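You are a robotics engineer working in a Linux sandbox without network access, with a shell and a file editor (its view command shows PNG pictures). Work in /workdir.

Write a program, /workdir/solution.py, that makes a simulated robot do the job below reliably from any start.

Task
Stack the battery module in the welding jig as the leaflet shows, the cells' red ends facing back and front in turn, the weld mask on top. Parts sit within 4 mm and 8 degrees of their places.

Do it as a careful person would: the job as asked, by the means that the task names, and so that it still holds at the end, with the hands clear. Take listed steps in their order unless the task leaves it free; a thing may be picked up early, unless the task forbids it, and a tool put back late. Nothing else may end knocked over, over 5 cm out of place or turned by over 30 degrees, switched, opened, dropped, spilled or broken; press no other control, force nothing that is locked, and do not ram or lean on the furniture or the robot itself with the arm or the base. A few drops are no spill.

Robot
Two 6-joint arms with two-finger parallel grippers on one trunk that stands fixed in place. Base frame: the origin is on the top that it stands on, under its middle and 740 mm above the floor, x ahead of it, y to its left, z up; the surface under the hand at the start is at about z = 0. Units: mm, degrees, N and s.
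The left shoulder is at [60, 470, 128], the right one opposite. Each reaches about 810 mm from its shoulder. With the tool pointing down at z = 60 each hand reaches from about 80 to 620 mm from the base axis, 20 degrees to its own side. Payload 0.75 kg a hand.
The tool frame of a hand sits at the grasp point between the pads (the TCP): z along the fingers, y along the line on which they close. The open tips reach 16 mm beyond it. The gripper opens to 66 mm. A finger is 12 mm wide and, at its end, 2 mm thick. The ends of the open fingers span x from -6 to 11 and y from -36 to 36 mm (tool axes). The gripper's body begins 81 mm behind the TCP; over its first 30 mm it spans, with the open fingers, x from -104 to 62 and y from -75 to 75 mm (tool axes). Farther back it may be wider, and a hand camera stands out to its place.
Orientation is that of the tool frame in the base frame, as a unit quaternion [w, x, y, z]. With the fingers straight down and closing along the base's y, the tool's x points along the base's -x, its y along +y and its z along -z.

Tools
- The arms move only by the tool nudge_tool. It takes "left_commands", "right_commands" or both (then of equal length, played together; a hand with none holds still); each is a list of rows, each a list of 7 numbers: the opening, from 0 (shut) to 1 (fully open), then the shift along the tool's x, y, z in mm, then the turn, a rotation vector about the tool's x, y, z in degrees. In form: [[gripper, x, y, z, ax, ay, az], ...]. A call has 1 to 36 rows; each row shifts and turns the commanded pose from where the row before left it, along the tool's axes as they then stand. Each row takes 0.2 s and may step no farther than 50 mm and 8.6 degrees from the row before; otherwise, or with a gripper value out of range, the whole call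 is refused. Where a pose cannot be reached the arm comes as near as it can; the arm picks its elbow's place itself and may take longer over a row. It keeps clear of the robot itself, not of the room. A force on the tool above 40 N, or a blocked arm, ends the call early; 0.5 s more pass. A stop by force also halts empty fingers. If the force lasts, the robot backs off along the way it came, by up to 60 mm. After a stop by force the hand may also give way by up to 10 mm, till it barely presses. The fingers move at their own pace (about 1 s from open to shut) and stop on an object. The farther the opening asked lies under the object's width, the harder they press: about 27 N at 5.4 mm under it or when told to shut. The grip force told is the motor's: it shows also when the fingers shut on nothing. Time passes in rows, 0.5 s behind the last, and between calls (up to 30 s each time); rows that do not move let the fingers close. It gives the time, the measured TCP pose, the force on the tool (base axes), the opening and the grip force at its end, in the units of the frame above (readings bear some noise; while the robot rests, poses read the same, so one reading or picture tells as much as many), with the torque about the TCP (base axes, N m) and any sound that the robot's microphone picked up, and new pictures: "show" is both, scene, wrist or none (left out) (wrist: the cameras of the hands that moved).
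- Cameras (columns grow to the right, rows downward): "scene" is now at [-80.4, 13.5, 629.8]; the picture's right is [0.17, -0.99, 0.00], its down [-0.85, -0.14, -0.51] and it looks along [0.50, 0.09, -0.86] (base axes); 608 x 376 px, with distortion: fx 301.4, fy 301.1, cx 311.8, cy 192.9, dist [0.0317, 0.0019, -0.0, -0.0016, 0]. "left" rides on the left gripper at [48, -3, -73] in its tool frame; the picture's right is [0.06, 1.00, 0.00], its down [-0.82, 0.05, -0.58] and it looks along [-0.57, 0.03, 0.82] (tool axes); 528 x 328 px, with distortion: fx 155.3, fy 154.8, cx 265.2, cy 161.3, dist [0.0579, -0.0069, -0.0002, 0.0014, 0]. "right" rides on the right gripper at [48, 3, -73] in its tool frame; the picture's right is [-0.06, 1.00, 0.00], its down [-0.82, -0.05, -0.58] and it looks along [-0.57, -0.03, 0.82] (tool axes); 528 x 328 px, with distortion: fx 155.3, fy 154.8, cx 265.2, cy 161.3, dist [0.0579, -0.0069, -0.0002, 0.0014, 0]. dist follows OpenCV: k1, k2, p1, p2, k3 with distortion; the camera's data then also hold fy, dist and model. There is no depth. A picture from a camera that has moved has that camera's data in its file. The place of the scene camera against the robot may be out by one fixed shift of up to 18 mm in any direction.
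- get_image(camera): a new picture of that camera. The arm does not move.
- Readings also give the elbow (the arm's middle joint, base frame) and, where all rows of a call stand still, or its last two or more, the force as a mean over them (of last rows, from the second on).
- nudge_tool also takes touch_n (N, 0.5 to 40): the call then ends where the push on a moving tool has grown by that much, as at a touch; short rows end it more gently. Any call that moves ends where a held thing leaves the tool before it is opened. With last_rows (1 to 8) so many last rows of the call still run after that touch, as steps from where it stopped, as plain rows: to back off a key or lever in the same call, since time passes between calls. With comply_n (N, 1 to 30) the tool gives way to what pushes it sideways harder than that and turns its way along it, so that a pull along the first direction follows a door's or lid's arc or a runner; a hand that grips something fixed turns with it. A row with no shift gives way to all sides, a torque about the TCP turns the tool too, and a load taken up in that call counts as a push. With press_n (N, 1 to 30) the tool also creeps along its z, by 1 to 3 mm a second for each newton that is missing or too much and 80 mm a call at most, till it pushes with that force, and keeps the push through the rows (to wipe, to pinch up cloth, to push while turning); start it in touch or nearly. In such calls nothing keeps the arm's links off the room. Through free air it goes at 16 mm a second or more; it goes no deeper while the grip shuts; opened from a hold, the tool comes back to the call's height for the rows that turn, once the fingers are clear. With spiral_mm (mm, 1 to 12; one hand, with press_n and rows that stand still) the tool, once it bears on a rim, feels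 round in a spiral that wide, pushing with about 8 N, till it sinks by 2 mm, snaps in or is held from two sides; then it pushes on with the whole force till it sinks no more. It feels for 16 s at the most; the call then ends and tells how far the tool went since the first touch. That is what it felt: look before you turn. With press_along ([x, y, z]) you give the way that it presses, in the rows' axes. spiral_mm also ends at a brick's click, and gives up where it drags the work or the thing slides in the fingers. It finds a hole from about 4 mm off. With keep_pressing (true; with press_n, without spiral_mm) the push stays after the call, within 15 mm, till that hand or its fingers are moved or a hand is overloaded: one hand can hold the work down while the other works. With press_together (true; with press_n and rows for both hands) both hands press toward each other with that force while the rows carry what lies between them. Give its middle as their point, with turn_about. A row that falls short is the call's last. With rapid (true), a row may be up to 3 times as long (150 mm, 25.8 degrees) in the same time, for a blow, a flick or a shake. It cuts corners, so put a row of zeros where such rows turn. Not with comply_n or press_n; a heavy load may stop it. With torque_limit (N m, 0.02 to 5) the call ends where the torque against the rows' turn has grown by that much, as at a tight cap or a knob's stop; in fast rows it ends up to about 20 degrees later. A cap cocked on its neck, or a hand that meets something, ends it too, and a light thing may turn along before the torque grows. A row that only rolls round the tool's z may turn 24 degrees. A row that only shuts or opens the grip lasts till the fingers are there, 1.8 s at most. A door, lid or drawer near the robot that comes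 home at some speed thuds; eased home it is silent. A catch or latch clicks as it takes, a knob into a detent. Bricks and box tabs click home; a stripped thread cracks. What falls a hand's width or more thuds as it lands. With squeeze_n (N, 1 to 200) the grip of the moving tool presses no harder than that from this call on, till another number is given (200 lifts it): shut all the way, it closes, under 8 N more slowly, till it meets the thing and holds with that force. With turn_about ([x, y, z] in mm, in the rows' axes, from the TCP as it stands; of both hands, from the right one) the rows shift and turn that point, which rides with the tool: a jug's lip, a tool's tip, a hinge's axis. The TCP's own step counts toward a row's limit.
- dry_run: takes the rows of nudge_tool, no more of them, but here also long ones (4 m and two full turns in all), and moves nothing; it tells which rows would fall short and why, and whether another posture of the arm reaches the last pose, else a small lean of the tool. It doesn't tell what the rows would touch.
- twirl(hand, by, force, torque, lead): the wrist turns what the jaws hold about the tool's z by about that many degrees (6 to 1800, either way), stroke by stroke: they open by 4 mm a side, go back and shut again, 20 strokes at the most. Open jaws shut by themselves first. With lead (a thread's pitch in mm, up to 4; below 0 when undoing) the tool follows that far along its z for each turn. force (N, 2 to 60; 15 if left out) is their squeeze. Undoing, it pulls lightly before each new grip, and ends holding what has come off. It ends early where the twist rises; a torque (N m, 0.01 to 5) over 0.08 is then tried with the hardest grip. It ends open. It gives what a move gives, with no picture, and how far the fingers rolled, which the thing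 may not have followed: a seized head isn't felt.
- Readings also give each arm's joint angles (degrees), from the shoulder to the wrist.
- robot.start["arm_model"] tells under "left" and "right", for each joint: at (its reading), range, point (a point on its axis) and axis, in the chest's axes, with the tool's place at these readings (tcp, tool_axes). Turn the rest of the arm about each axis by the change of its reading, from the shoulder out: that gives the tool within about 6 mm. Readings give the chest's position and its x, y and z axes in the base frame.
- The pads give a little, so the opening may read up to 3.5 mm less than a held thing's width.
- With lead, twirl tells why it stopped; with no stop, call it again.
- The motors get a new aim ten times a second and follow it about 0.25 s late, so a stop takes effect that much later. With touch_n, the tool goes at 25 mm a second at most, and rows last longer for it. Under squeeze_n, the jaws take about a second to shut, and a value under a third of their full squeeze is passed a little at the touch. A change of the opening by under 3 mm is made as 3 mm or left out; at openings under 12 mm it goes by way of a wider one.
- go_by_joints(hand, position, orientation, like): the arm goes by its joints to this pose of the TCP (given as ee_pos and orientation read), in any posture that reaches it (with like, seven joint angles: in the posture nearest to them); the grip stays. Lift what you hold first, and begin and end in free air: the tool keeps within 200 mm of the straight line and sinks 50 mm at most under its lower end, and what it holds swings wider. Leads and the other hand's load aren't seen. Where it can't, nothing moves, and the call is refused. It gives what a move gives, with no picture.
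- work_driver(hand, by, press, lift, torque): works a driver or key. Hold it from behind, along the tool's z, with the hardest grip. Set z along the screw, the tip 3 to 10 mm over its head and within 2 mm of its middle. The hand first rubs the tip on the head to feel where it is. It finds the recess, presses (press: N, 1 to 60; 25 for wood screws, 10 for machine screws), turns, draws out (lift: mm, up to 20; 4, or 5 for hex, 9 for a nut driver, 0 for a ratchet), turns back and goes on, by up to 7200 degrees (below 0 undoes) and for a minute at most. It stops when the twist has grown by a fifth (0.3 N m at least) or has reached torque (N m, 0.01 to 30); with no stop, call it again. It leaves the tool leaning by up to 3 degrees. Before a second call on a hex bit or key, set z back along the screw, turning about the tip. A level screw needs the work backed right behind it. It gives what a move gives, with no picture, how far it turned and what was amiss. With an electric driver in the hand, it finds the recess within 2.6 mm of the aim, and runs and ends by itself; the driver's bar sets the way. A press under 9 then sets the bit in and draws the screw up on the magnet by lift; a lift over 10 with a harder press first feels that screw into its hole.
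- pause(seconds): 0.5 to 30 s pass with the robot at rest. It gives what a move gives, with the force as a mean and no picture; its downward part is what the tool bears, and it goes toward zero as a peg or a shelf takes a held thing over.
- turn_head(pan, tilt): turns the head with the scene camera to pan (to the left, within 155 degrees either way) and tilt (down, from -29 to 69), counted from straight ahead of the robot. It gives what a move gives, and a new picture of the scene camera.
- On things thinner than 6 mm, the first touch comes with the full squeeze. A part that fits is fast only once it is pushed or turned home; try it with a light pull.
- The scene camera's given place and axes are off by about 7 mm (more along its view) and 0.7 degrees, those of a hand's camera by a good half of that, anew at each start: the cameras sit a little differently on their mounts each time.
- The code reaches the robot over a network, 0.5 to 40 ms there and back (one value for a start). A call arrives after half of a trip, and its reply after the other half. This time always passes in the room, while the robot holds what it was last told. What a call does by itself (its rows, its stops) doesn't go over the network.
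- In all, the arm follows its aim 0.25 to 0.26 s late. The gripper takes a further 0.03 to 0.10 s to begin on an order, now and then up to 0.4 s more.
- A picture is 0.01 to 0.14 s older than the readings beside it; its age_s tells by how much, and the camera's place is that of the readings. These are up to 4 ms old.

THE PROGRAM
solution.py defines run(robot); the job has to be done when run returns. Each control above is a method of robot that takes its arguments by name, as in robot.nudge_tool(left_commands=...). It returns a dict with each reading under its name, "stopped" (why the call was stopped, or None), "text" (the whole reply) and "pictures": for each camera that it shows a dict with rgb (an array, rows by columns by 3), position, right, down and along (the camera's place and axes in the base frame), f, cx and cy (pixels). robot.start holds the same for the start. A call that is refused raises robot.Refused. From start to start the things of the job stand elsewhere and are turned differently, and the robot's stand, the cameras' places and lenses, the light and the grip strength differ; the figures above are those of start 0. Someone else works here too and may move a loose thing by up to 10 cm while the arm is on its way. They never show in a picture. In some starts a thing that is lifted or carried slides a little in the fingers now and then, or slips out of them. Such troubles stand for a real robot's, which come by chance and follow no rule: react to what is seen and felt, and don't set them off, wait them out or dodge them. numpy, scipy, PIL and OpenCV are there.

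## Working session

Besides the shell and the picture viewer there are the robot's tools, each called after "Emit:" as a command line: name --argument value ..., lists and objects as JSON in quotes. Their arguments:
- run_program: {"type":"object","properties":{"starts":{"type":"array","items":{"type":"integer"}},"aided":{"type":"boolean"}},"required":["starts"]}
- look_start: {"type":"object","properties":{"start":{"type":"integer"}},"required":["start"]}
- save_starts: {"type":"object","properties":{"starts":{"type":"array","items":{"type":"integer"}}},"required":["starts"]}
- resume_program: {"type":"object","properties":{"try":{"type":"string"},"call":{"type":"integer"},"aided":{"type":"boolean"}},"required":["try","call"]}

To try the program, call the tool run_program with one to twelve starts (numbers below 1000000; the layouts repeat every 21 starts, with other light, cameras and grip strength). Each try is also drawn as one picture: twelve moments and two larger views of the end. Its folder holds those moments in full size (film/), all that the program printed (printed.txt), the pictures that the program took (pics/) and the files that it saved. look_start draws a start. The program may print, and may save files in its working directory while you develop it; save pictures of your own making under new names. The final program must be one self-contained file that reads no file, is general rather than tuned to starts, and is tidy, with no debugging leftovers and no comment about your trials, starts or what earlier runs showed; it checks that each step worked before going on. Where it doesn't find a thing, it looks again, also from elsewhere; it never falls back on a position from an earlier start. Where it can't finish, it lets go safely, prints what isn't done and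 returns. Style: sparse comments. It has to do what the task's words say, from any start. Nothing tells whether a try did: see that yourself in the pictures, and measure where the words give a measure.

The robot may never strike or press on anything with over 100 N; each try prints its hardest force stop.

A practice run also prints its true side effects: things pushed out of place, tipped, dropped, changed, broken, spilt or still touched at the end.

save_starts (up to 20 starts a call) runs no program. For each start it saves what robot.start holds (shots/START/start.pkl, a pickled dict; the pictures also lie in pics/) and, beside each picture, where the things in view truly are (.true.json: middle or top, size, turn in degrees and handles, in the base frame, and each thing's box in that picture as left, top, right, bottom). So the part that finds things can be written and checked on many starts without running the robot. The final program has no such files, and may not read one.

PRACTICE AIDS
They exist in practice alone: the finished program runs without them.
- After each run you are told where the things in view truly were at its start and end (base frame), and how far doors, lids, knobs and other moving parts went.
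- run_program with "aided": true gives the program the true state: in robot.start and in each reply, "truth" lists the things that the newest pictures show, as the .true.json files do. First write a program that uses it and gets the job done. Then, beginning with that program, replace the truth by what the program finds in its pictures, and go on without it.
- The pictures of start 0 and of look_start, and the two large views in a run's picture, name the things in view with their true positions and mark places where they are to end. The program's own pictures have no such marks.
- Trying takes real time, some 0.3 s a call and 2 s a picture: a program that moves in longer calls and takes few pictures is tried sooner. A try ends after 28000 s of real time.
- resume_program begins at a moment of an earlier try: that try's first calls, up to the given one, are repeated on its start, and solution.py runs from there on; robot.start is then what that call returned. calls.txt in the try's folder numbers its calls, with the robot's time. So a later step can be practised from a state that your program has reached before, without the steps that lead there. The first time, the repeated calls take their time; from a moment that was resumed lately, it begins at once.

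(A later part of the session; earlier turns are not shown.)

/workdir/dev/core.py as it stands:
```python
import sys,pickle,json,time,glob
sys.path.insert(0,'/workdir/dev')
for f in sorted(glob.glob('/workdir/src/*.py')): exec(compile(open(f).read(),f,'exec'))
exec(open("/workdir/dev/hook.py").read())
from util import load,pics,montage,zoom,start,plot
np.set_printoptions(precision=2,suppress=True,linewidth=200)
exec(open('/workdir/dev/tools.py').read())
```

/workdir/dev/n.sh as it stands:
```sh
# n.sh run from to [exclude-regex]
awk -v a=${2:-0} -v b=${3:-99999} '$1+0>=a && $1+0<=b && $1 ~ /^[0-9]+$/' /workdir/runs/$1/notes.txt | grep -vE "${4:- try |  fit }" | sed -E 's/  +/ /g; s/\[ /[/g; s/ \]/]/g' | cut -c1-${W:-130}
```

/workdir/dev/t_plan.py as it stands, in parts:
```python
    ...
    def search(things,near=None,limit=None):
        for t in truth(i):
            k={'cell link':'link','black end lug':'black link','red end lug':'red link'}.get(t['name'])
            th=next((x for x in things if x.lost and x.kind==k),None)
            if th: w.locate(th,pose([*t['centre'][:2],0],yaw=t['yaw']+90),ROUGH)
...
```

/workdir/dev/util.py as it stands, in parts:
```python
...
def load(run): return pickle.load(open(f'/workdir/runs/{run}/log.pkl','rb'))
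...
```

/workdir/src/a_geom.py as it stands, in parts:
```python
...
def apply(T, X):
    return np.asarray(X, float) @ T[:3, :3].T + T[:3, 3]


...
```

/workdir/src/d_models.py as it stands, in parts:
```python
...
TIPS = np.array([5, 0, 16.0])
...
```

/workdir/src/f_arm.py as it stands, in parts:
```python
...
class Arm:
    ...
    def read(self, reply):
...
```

```bash
cd /workdir; W=170 bash dev/n.sh 027_start49 655 760 "try" | head -90
```

```text
655 fit 282 carrier 0.65 262 [1. 2.5 0.2 0.1 -0.1 -0.] chi 1.59
657 fit 283 carrier 0.62 249 [-0.1 -0.1 0.2 -0.1 -0.1 0.] chi 0.87
658 grip miss [0.3 0.4 -0.7 0.2 -0. -0.3]
659 width 10.00
661 fit 284 carrier held 0.58 140 [0.1 0.9 0.9 3.5 -0.3 -0.2] chi 2.33
661 depth 5.59 5.92
661 put carrier True [0. 0. 120.6 0. 0. 0.]
673 STOPPED stopped in row 6 (right hand): the held thing left the tool; the commanded pose is now the measured one
673 TROUBLE the right arm stopped: stopped in row 6 (right hand): the held thing left the tool; the commanded pose is now the measured one
677 leads carrier 0.55 [48. -197.3] carrier 0.49 [69. -104.3]
679 confirm carrier 0 0.63 280.04 0.84 [55.3 -201. -0.1 -0.2 -0. 173.1]
679 fit 285 carrier 0.63 280 [0. 0. -0.1 -0. 0.1 0.] chi 0.18
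695 carry carrier right [55.3 -201. -0. -0.1 -0. 173.1] lean 20.00 10.20 0.00 False
698 fit 286 carrier 0.60 248 [0.8 -0.8 0.6 -0.2 -0.1 0.1] chi 1.09
700 fit 287 carrier 0.55 251 [0.1 -0.2 0.2 -0.1 0.1 0.] chi 0.86
705 grip miss [0.8 0.1 0.1 -0.1 0.1 -0.4]
706 width 10.00
708 fit 288 carrier held 0.57 182 [-0.1 -0.3 -0.1 -0.1 0. -0.3] chi 0.63
708 depth 5.59 5.86
708 put carrier True [0. 0. 120.6 0. 0. 0.]
724 fit 289 carrier held 0.50 182 [-0. -0.1 -0.1 -0. -0.1 0.1] chi 0.69
724 fit 290 jig 0.00 0 [0. 0. 0. 0. 0. 0.] chi 0.00
726 fit 291 carrier held 0.49 182 [-0. -0. 0. 0. -0. 0.1] chi 0.46
726 fit 292 jig 0.00 0 [0. 0. 0. 0. 0. 0.] chi 0.00
727 peck True [-0.3 0.3 -0.2 0.1 0.5 -0.]
729 fit 293 carrier held 0.49 179 [-0. 0.1 -0. 0.1 -0. 0.] chi 0.32
729 fit 294 jig 0.00 0 [0. 0. 0. 0. 0. 0.] chi 0.00
730 sink 17.14 [0.3 -0. 0.3 -0. -0. 0.1]
731 sink 4 [0.3 -1.2 -2.3 -0.3 -0.2 0.]
733 fit 295 carrier held 0.46 178 [-0. -0. 0.1 -0.3 -0.1 -0.] chi 0.88
733 fit 296 jig 0.00 0 [0. 0. 0. 0. 0. 0.] chi 0.00
733 seat 1.09 1.41 [0. -1.2 -1.1 -0.1 -0.2 0.1]
737 fit 297 jig 0.73 60 [0.5 0.8 0.2 0.1 -0.1 0.] chi 1.17
737 fit 298 carrier 0.53 222 [-0. -0.1 1.1 0.1 -0.1 0.] chi 0.87
737 placed carrier [0. -0.1 0.9 0.1 -0.1 0.]
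737 checkpoint 8
747 carry link left [391.5 77. -0.1 -0. 0. 57.6] lean 0.00 10 0.00 False
750 fit 299 link 0.37 103 [-0.2 -0.8 -0.1 0. -0. 0.1] chi 0.51
752 fit 300 link 0.47 88 [0.5 0.2 -0. -0. -0. -0.1] chi 1.12
759 grip miss [-0.8 0.4 0.7 -0.1 0.2 0.4]
760 width 8.80
```

```bash
cd /workdir; W=170 bash dev/n.sh 027_start43 625 660 "try" | head -60; echo; W=170 bash dev/n.sh 027_start31 1095 1380 "try|peck" | head -120
```

```text
631 fit 229 carrier 0.74 221 [0.7 -0.3 0.5 -0.1 -0.1 -0.1] chi 0.92
633 fit 230 carrier 0.73 194 [-0.1 -0.3 0. -0. -0.1 -0.] chi 0.68
635 grip miss [0. 0.3 -0.3 0.1 0.1 -0.3]
636 width 9.90
638 fit 231 carrier held 0.68 159 [0.2 0.8 -1.5 5.1 -0.6 0.1] chi 3.45
638 depth 6.43 5.72
638 put carrier True [0. 0. 120.6 0. 0. 0.]
649 shifted carrier 0.13 0.60 [0.8 0.2 1.9 -0.5 -20.8 -0.2]
649 fit 232 carrier held 0.60 195 [-0. -0. -0. 0.1 0.2 0.] chi 0.29
649 fit 233 jig 0.00 0 [0. 0. 0. 0. 0. 0.] chi 0.00
649 TROUBLE a pose is out of reach
652 TROUBLE the carrier cannot be put down
653 TROUBLE the carrier cannot be put down
654 TROUBLE the carrier cannot be put down
655 TROUBLE the carrier cannot be put down
656 TROUBLE the carrier cannot be put down
657 TROUBLE the carrier cannot be put down

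1107 carry mask left [134.5 287.2 0. -0. -0. 172.] lean 10.00 13.40 0.00 False
1110 fit 361 mask 0.76 227 [-2.2 -0.9 -0.9 -0.1 0.2 -0.2] chi 1.67
1112 fit 362 mask 0.75 225 [0. 0.4 -0.3 0. 0.1 0.] chi 0.96
1115 grip miss [-0.5 -0.9 -0.4 0.2 0.2 -0.]
1116 width 13.70
1118 shifted mask 0.48 0.57 [0.4 0. 1.2 -0.4 -10.5 0.4]
1118 fit 363 mask held 0.57 138 [-0. 0. -0. -0. 0.1 0.] chi 0.15
1118 depth 16.63 16.19
1118 put mask True [0. 0. 127.2 0. 0. 0.]
1152 shifted mask 0.27 0.54 [-0.1 -0.1 0.8 0.1 -7.1 -0.3]
1152 fit 364 mask held 0.55 138 [0. -0. 0. -0. -0. 0.] chi 0.10
1152 fit 365 jig 0.00 0 [0. 0. 0. 0. 0. 0.] chi 0.00
1152 TROUBLE a pose is out of reach
1154 put mask False [136.4 287.3 -0.4 0. 0. 171.9]
1166 shifted mask 0.14 0.54 [1.1 0.1 6.3 0.1 13.4 1.2]
1166 fit 366 mask held 0.56 123 [0.2 -0. 0. -0.2 -0.1 -0.3] chi 0.65
1167 sink 25.03 [-2.4 1.3 -3.7 0.6 0.6 0.]
1168 sink 10.74 [-1.8 5.1 -3.8 0.7 -0. -0.1]
1169 STOPPED stopped in row 4 (left hand): the force on the tool passed its limit at 50 N (the readings are from after the stop); the commanded pose is now the measured o
1172 put mask False [136.4 287.3 -0.4 0. 0. 171.9]
1185 fit 367 mask held 0.10 131 [-0.1 -0.1 -0.2 -0. -0.1 0.] chi 0.85
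1186 sink 32.84 [0.8 3.2 1.9 -0.1 -0.4 0.5]
1187 sink 12.90 [5.4 -7. 2.5 -1.3 -1. -2.1]
1189 shifted mask 0.03 0.48 [4.3 -0.1 -9.2 0.2 4.7 -1.6]
1189 fit 368 mask held 0.51 145 [-0.1 -0.1 0. -0.1 -0. 0.3] chi 0.49
1189 seat 6.60 16.71 [2.4 8.5 -6.6 4.6 -0.6 -1.9]
1192 fit 369 mask held 0.51 144 [0. 0.3 -0. 0.3 -0.1 -0.] chi 0.83
1192 seat -1.25 -0.88 [1.7 -0.3 1.3 -0.2 -0.2 0.2]
1196 fit 370 mask 0.77 202 [-1.5 -0.3 -0.9 -0. -0.1 -0.2] chi 1.39
1196 placed mask [-1.4 -0.4 -0.3 0. -0.1 -0.2]
1213 carry mask left [134.9 287.1 -0.7 -0. -0.1 -8.3] lean 10.00 13.40 0.00 False
1222 fit 371 mask 0.70 229 [-0. 1. 0.2 0. -0.2 -0.1] chi 0.89
1224 fit 372 mask 0.72 227 [-0. 0.2 -0.3 0. -0. 0.] chi 0.73
1226 grip miss [0.4 0.5 0.2 -0.2 0.3 0.4]
1227 width 13.70
1229 shifted mask 0.46 0.55 [-0.5 0.1 1.5 -0.3 -10.3 0.1]
1229 fit 373 mask held 0.55 138 [0. -0. 0. -0.1 -0.1 0.] chi 0.14
1229 depth 16.63 15.60
1229 put mask True [0. 0. 127.2 0. 0. 0.]
1259 shifted mask 0.33 0.54 [0.6 -0.1 0.4 0. -5.8 -0.]
1259 fit 374 mask held 0.54 131 [-0. -0. 0. -0.1 0. -0.] chi 0.11
1259 fit 375 jig 0.00 0 [0. 0. 0. 0. 0. 0.] chi 0.00
1259 TROUBLE a pose is out of reach
1261 put mask False [136.4 287.3 -0.4 0. 0. 171.9]
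1271 fit 376 mask held 0.18 131 [0.4 0.3 -0.2 0.1 0.1 -0.2] chi 2.37
1272 sink 35.10 [1.3 -7.5 6.6 -2. -0.2 0.7]
1273 sink 10.47 [1.3 -6.2 1. -1.1 -0.7 -0.5]
1275 shifted mask 0.20 0.52 [9.7 -0.1 1.3 0.7 -0.7 -0.5]
1275 fit 377 mask held 0.53 130 [-0.1 0.1 0. 0.2 0.2 0.1] chi 0.49
1275 seat -0.84 -0.17 [4.5 8. 0.8 -0.3 0.1 -1.7]
1279 fit 378 mask 0.69 191 [3.5 8.4 0. 0.1 0.2 1.8] chi 4.47
1279 placed mask [3.4 7.5 -0. -0. 0.1 1.8]
1304 carry mask left [131.9 280.4 -0.4 -0.1 -0. 173.7] lean 10.00 13.40 0.00 False
1327 fit 379 mask 0.76 217 [0.4 -0. -0.4 0.2 0.2 -0.1] chi 1.07
1329 fit 380 mask 0.75 201 [0.2 -0.4 -0.1 0. 0.1 0.] chi 1.02
1335 grip miss [-0. -0.6 0.4 -0.2 0.1 -0.1]
1336 width 13.70
1338 fit 381 mask held 0.54 150 [-0.2 5.1 -1.2 8.6 0.3 -0.2] chi 5.76
1338 depth 16.63 15.47
1338 put mask True [0. 0. 127.2 0. 0. 0.]
1344 shifted mask 0.11 0.63 [-2. 0. 6.8 -0. -18.7 -0.]
1344 fit 382 mask held 0.63 171 [0. 0. 0. 0. 0. -0.] chi 0.05
1344 fit 383 jig 0.43 15 [0.6 -0.3 0.1 -0.1 -0.1 0.] chi 0.72
1346 shifted mask 0.08 0.68 [-1.3 0.1 0.5 -0.2 -18.8 0.3]
1346 fit 384 mask held 0.68 174 [0. -0. -0. -0. -0.1 -0.] chi 0.13
1346 fit 385 jig 0.48 29 [-0.2 -0.2 0.2 -0. -0. -0.] chi 0.71
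1361 fit 386 mask held 0.00 174 [-0. -0. -0. -0. -0. 0.] chi 0.07
1361 TROUBLE the mask sits askew in the fingers
1363 put mask False [136.4 287.3 -0.4 0. 0. 171.9]
1367 shifted mask 0.08 0.63 [-6.4 -0.2 -9.1 0.5 -11.4 -0.1]
1367 fit 387 mask held 0.65 145 [-0. 0.6 0.5 0.1 -0. 0.1] chi 0.70
1368 sink 33.37 [-4.7 6.6 1.8 2.1 0.6 1.1]
1369 sink 13.60 [-2.7 3.7 -4.6 0.4 0.6 0.9]
1370 STOPPED stopped in row 6 (left hand): the force on the tool passed its limit at 44 N (the readings are from after the stop); the commanded pose is now the measured o
1374 TROUBLE the mask cannot be put down
1375 TROUBLE the mask cannot be put down
1376 TROUBLE the mask cannot be put down
1377 TROUBLE the mask cannot be put down
```

```bash
cd /workdir; W=170 bash dev/n.sh 027_start49 640 660 "try" | head -12; W=170 bash dev/n.sh 027_start49 679 700 "try" | head; cat dev/sf.py; cd dev; python sf.py 027_start49 282 284 285 286 288 298 s=2 cols=2
```

```text
652 carry carrier right [48.6 -241.2 -0. 0. 0. -9.1] lean 20.00 10.20 0.00 False
655 fit 282 carrier 0.65 262 [1. 2.5 0.2 0.1 -0.1 -0.] chi 1.59
657 fit 283 carrier 0.62 249 [-0.1 -0.1 0.2 -0.1 -0.1 0.] chi 0.87
658 grip miss [0.3 0.4 -0.7 0.2 -0. -0.3]
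659 width 10.00
679 confirm carrier 0 0.63 280.04 0.84 [55.3 -201. -0.1 -0.2 -0. 173.1]
679 fit 285 carrier 0.63 280 [0. 0. -0.1 -0. 0.1 0.] chi 0.18
695 carry carrier right [55.3 -201. -0. -0.1 -0. 173.1] lean 20.00 10.20 0.00 False
698 fit 286 carrier 0.60 248 [0.8 -0.8 0.6 -0.2 -0.1 0.1] chi 1.09
700 fit 287 carrier 0.55 251 [0.1 -0.2 0.2 -0.1 0.1 0.] chi 0.86
from core import *
a=sys.argv[1:];k=dict(x.split('=') for x in a if '=' in x)
showfits(a[0],[int(x) for x in a[1:] if '=' not in x],**{n:eval(v) for n,v in k.items()})
```

View /workdir/pics/a.png

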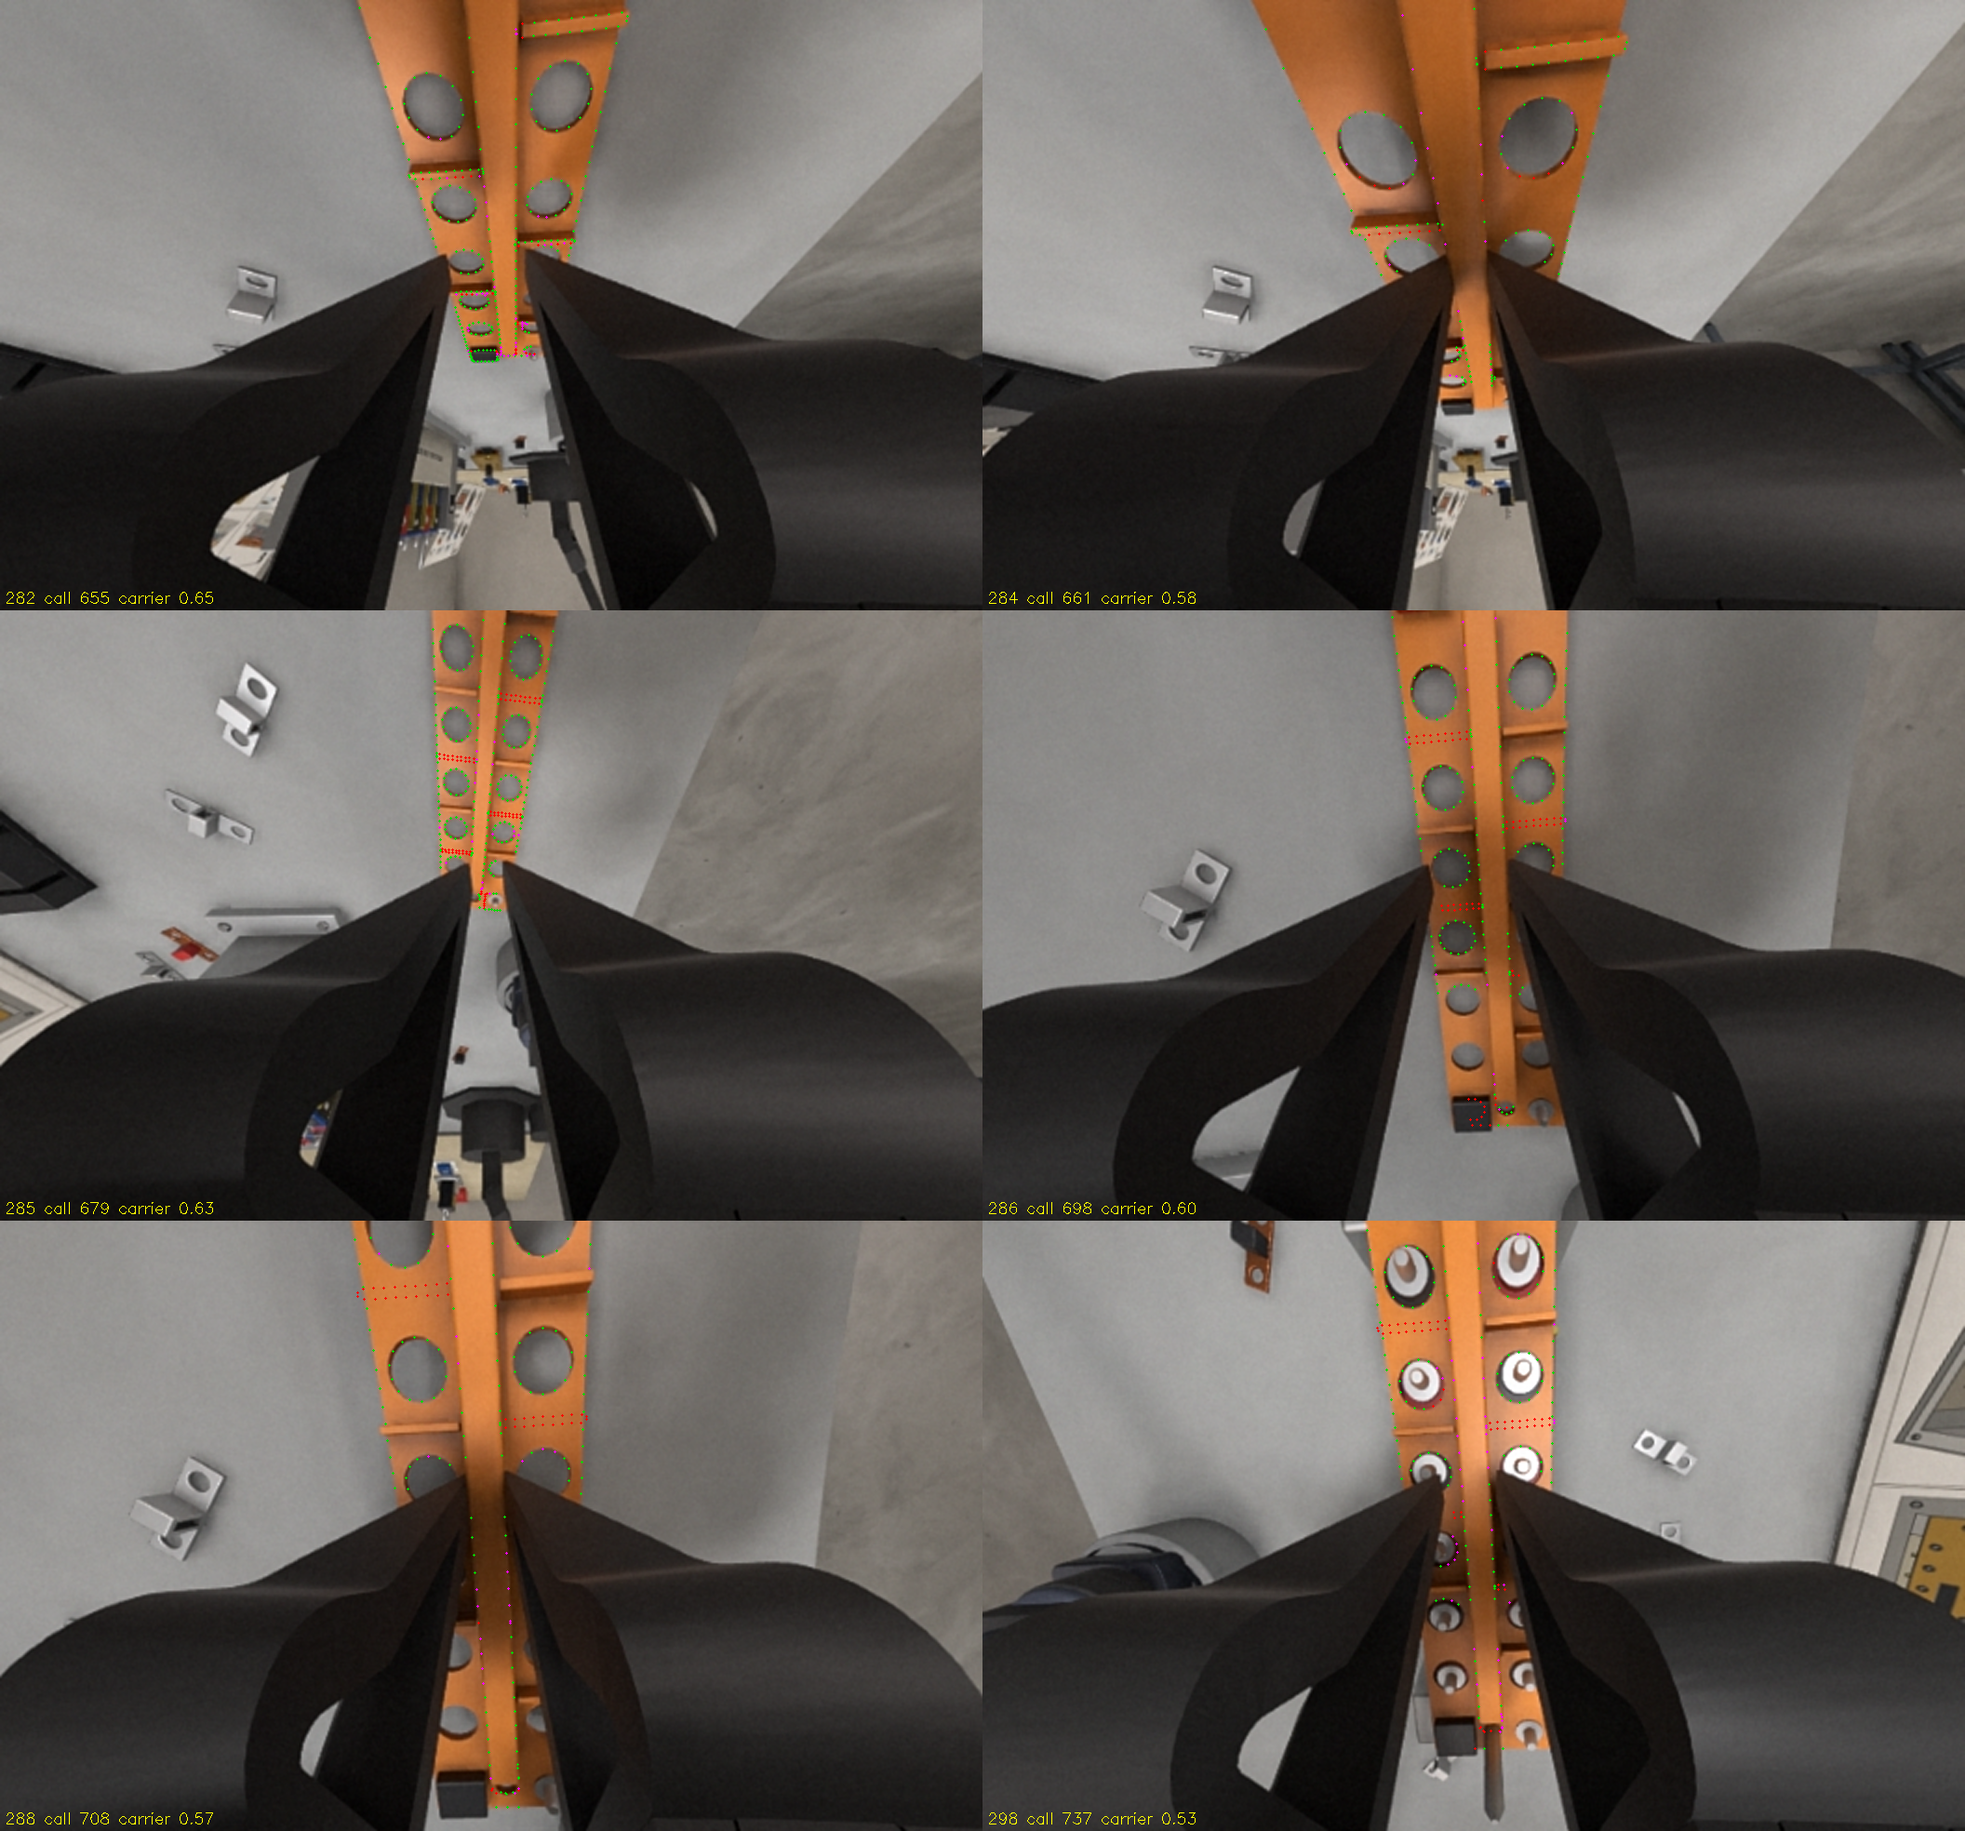

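```bash
cd /workdir/dev; cat t_sw.py; python t_sw.py mask $(cd ../runs; ls -d 027* 023*) | cut -c1-200; python t_sw.py carrier $(cd ../runs; ls -d 027* 023*) | cut -c1-200
```

```text
from core import *
kind=sys.argv[1]
for run in sys.argv[2:]:
    L=pickle.load(open(f'/workdir/runs/{run}/log.pkl','rb'))
    last=-99
    for i,f in enumerate(L['fits']):
        if f['kind']==kind and f['held']:
            new=not(L['fits'][i-1]['held'] or L['fits'][i-2]['held'] and L['fits'][i-1]['kind']=='jig')
            T=f['mount']@f['T'];G=inv(T)
            ang=lambda G:np.degrees(np.arctan2(G[1,2],-G[2,2]))
            if new:
                G0=inv(f['mount']@f['guess'])
                print(f"\n{run[-2:]} {f['call']} tips",apply(G0,TIPS).round(0),f'lean {ang(G0):.1f} ->',end=' ');a0=ang(G0)
            print(f'{ang(G)-a0:.1f}',end=' ')

30 1189 tips [-0.  0. 25.] lean -0.2 -> -0.3 -0.3 -0.2 -0.2 -0.1 
32 1112 tips [-0.  0. 27.] lean 10.2 -> -0.0 0.0 0.1 -0.1 0.1 0.1 0.1 
34 989 tips [-0.  1. 26.] lean 0.4 -> -0.0 0.0 -0.0 0.0 0.0 0.1 
35 1053 tips [-0.  0. 26.] lean 10.1 -> -7.5 -8.1 -8.5 -8.6 -8.5 
36 1171 tips [ 0. 13. 26.] lean 10.0 -> -0.1 -0.2 -0.2 -0.4 -0.3 -0.2 
37 1147 tips [ 0. -0. 26.] lean 0.0 -> 0.2 0.2 0.2 0.3 0.4 0.2 
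38 1069 tips [-0.  0. 27.] lean -10.2 -> -0.1 -0.0 0.0 0.0 -0.2 
39 1173 tips [-0.  0. 25.] lean 0.2 -> -0.2 -0.7 -0.8 -1.0 -1.3 -1.3 
40 1009 tips [-0.  0. 27.] lean 9.8 -> -8.4 -19.1 -19.8 
40 1083 tips [ 0. -1. 26.] lean -10.2 -> -9.2 -12.0 -12.0 -12.0 -12.4 
31 1118 tips [ 0. -2. 27.] lean -0.5 -> 0.0 -7.1 6.5 6.6 11.3 11.0 
31 1229 tips [-0.  0. 28.] lean 0.3 -> 0.1 5.9 5.9 6.4 
31 1338 tips [-0. -1. 26.] lean -10.2 -> -8.6 -27.3 -46.1 -46.1 -57.5 
33 1226 tips [ 0.  0. 27.] lean 9.8 -> -0.2 -0.2 -0.2 -0.3 -0.1 0.0 0.3 
45 949 tips [-0. -1. 25.] lean -0.1 -> -0.0 0.1 0.3 0.5 0.7 
46 1297 tips [ 0. -2. 43.] lean 11.1 -> 0.0 10.7 10.6 
46 1336 tips [  0. -11.  27.] lean 10.2 -> 6.7 9.6 9.5 9.6 9.7 9.7 
47 1041 tips [-0.  1. 25.] lean 0.0 -> 0.0 0.2 0.2 0.3 0.4 
48 1125 tips [-0. 11. 26.] lean -10.1 -> -0.1 0.1 0.1 0.4 0.4 
50 1061 tips [-0.  1. 25.] lean 0.1 -> -0.5 -0.5 -0.6 -0.7 -1.0 
51 1074 tips [-0. -1. 26.] lean -0.2 -> -0.2 -0.2 -0.8 -0.8 -0.9 
53 1000 tips [-0. -1. 27.] lean -10.0 -> 0.5 0.4 0.3 0.1 0.0 
55 1165 tips [-0. -0. 25.] lean -0.4 -> 0.0 0.2 0.3 0.4 0.5 

30 766 tips [-0. 14.  7.] lean 20.0 -> 5.6 19.9 20.0 25.9 26.7 
30 810 tips [ -0. -14.   5.] lean 0.1 -> 4.2 4.9 5.5 5.8 5.5 5.3 
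32 794 tips [-0. 14.  6.] lean 0.4 -> -0.0 -0.1 -0.2 -0.3 -0.4 
33 629 tips [-0. 14.  5.] lean 0.0 -> 0.6 5.0 5.4 5.6 5.4 
34 629 tips [  0. -15.   6.] lean 9.8 -> 0.1 1.5 1.8 1.6 1.5 
35 696 tips [-0. 15.  6.] lean -0.0 -> 0.2 0.2 0.2 0.2 0.5 
36 754 tips [-0. 13.  5.] lean -0.2 -> 0.0 -0.1 -0.2 -0.3 -0.1 
37 515 tips [ 0. 13.  6.] lean 9.9 -> -0.0 0.0 0.0 -0.1 0.1 
38 628 tips [-0. 14.  4.] lean -0.6 -> -0.3 -0.3 -0.4 -0.5 -0.6 
39 764 tips [ 0. 14.  5.] lean 0.1 -> 5.5 11.2 11.1 11.1 11.1 
40 654 tips [ -0. -14.   5.] lean -0.1 -> 0.4 0.4 0.4 0.5 0.9 
43 696 tips [ 0. 14.  6.] lean 0.4 -> -5.7 -11.1 -11.0 
43 781 tips [-0. 15.  5.] lean -10.0 -> -5.6 -10.5 -10.4 
43 850 tips [  0. -15.   7.] lean -19.7 -> -4.9 -15.5 -6.6 -6.8 
43 906 tips [ 0. 13.  5.] lean 0.4 -> -3.5 6.3 6.5 
43 968 tips [-0. 14.  8.] lean -20.0 -> -5.1 -12.5 -11.8 -11.8 
31 684 tips [-0. 13.  6.] lean 10.2 -> 6.0 
31 757 tips [-0. 14.  6.] lean -0.1 -> 1.0 13.2 13.1 13.1 13.4 
33 602 tips [-0. 15.  4.] lean 0.3 -> 1.5 5.6 6.1 6.1 6.4 
43 638 tips [ 0. 13.  7.] lean -10.1 -> -5.1 -25.9 
45 578 tips [-0. 14.  6.] lean 9.9 -> 0.2 0.2 0.2 0.2 0.2 
46 720 tips [-0. 15.  6.] lean -0.0 -> -0.4 -0.5 -0.6 -0.6 -0.9 
47 648 tips [ -0. -14.   5.] lean -0.2 -> -1.1 -6.9 -6.7 -6.6 -6.4 
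48 694 tips [ 0. 15.  5.] lean 0.2 -> 9.0 21.6 21.4 21.1 20.9 
49 661 tips [  0. -15.   7.] lean 19.8 -> -3.5 
49 708 tips [ 0. 14.  7.] lean 20.1 -> 0.1 0.2 0.1 0.1 0.4 
50 671 tips [ -0. -14.   7.] lean 19.9 -> -0.1 0.0 0.0 0.0 0.5 
51 692 tips [ 0. 15.  7.] lean 20.2 -> 5.6 18.1 18.1 18.1 18.2 
53 676 tips [ 0. 14.  5.] lean -0.4 -> -0.5 -0.5 -0.5 -0.8 -0.9 
55 616 tips [ 0. 15.  7.] lean 20.2 -> -0.0 -0.0 -0.1 -0.1 0.3 
```

```bash
cd /workdir/dev; python sf.py 027_start31 362 363 364 366 367 368 381 382 384 386 387 373 s=1.25 cols=3
```

```text
(no output)
```

View /workdir/pics/a.png

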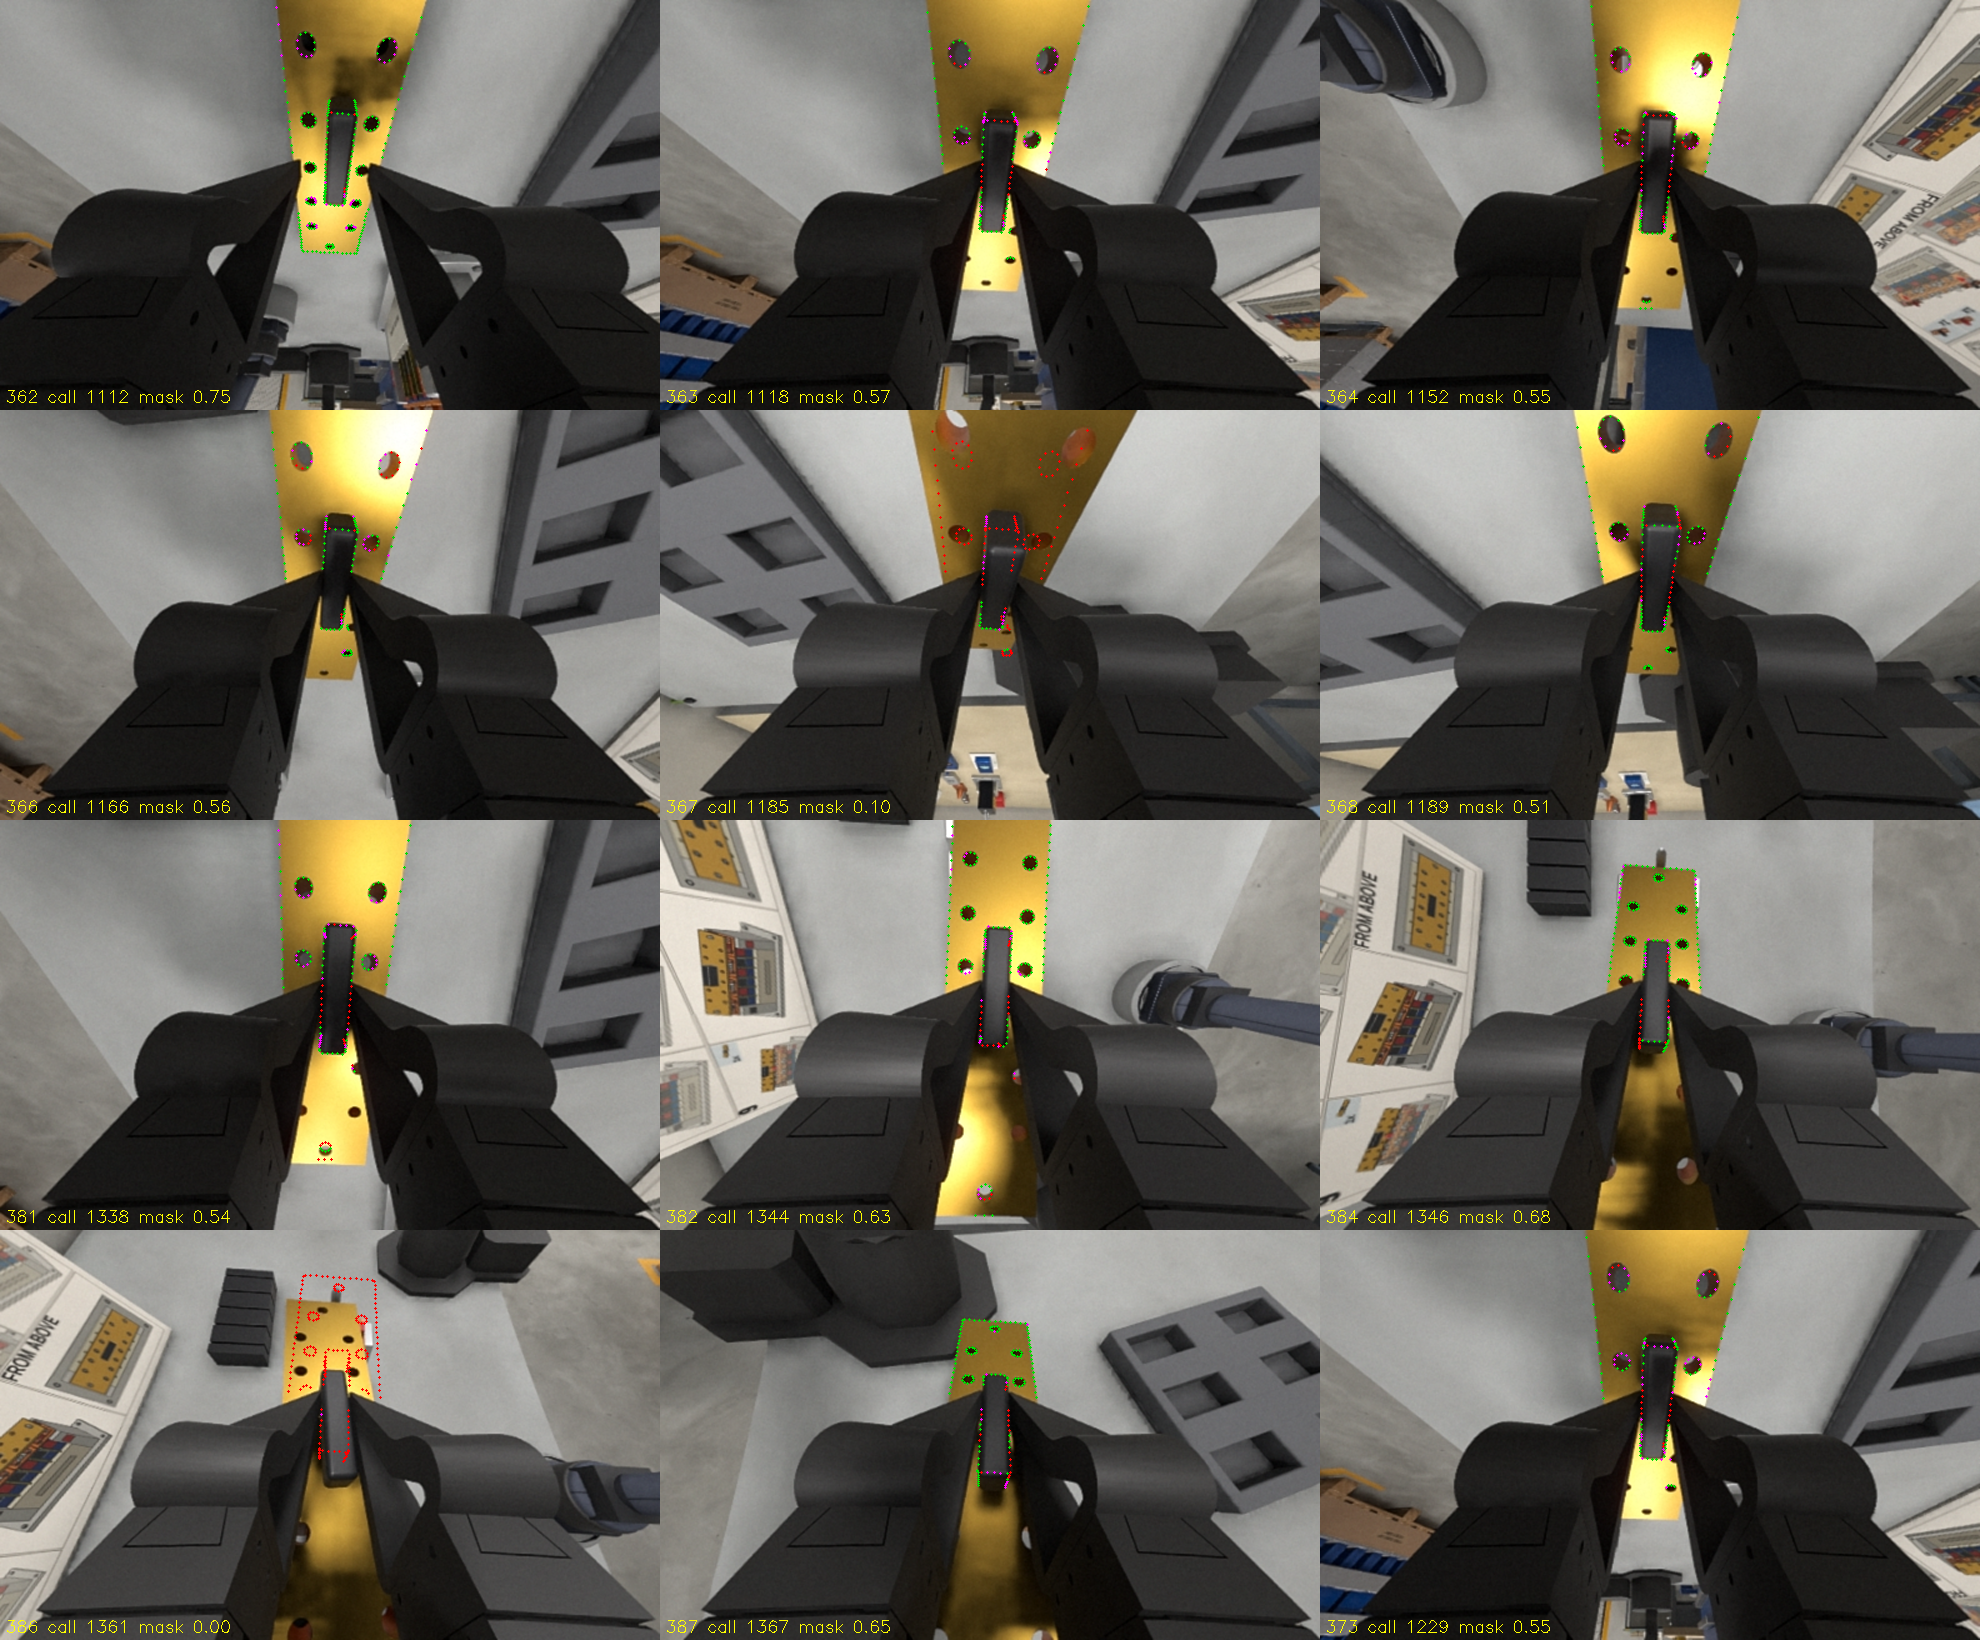

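```bash
cd /workdir/dev; cat > t_sw2.py <<'E'
from core import *
import re
kind=sys.argv[1]
for run in sys.argv[2:]:
    L=pickle.load(open(f'/workdir/runs/{run}/log.pkl','rb'))
    notes=open(f'/workdir/runs/{run}/notes.txt').read().splitlines()
    sh={int(n.split()[0]):np.array(re.search(r'\[(.*)\]',n)[1].split(),float) for n in notes if ' shifted '+kind in n}
    out=''
    for i,f in enumerate(L['fits']):
        if f['kind']==kind and f['held']:
            new=not(L['fits'][i-1]['held'] or L['fits'][i-2]['held'] and L['fits'][i-1]['kind']=='jig')
            T=f['mount']@f['T']
            ang=lambda T:np.degrees(np.arctan2(-T[0,2],-T[2,2]))
            a=[x for x in L['arms'] if x['call']<=f['call']][-1]
            W=a['tool']
            if new:
                T0=f['mount']@f['guess']
                a0=ang(T0)-(sh[f['call']][4] if f['call'] in sh else 0)
                out+=f"\n{run[-2:]} {f['call']} lean {a0:.0f}: "
            com=apply(T,[0,0,18 if kind=='mask' else 4])
            down=W[:3,:3].T@[0,0,-1]
            lever=(com-TIPS)[0]*down[2]-(com-TIPS)[2]*down[0]
            out+=f'{ang(T)-a0:.0f}({lever:.0f}) '
    if re.search(r'[ -]([3-9]|\d\d)\(',out): print(out,end='')
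E
python t_sw2.py mask $(cd ../runs; ls -d 027* 023* 022* 021*) | cut -c1-200; echo; python t_sw2.py carrier $(cd ../runs; ls -d 027* 023* 022* 021*) | cut -c1-200
```

```text
35 1053 lean 10: -8(-1) -8(0) -8(0) -9(0) -9(0) 
40 1009 lean 10: -8(-1) -19(-2) -20(-1) 
40 1083 lean 10: 9(3) 12(2) 12(1) 12(1) 12(1) 
31 1118 lean 10: -10(-3) -18(-3) -4(3) -4(-1) 1(6) 0(5) 
31 1229 lean 10: -10(-2) -16(-1) -16(1) -17(9) 
31 1338 lean -10: -9(-3) -27(-6) -46(-7) -46(-2) -57(-18) 
46 1297 lean -10: -1(1) -12(-3) -11(2) 
46 1336 lean -10: -7(10) -10(10) -9(11) -10(10) -10(10) -10(10) 


30 766 lean -20: -6(-14) -20(-14) -20(-13) -26(-15) -27(-14) 
30 810 lean -0: -4(14) -5(13) -6(13) -6(13) -6(13) -5(14) 
33 629 lean -0: -1(-15) -5(-15) -5(-15) -6(-15) -5(-15) 
39 764 lean 0: 6(15) 11(15) 11(15) 11(15) 11(15) 
43 696 lean 0: -6(14) -11(15) -11(15) 
43 781 lean 10: 6(-14) 10(-16) 10(-17) 
43 850 lean -20: -5(-15) -15(-15) -7(-14) -7(-14) 
43 906 lean 0: -4(12) 6(16) 7(16) 
43 968 lean 20: 5(-13) 12(-14) 12(-15) 12(-15) 
31 684 lean -10: -6(-14) 
31 757 lean -0: 1(15) 13(16) 13(15) 13(16) 13(15) 
33 602 lean -0: -1(-15) -6(-15) -6(-15) -6(-15) -6(-15) 
43 638 lean -10: -5(13) -26(11) 
47 648 lean 0: 1(14) 7(15) 7(15) 7(15) 6(14) 
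48 694 lean -0: -9(-16) -22(-16) -21(-16) -21(-16) -21(-15) 
49 661 lean 20: -3(-16) 
49 708 lean -20: -0(-15) -0(-15) -0(-15) -0(-15) -0(-15) 
51 692 lean -20: -6(-15) -18(-15) -18(-13) -18(-13) -18(-13) 
```

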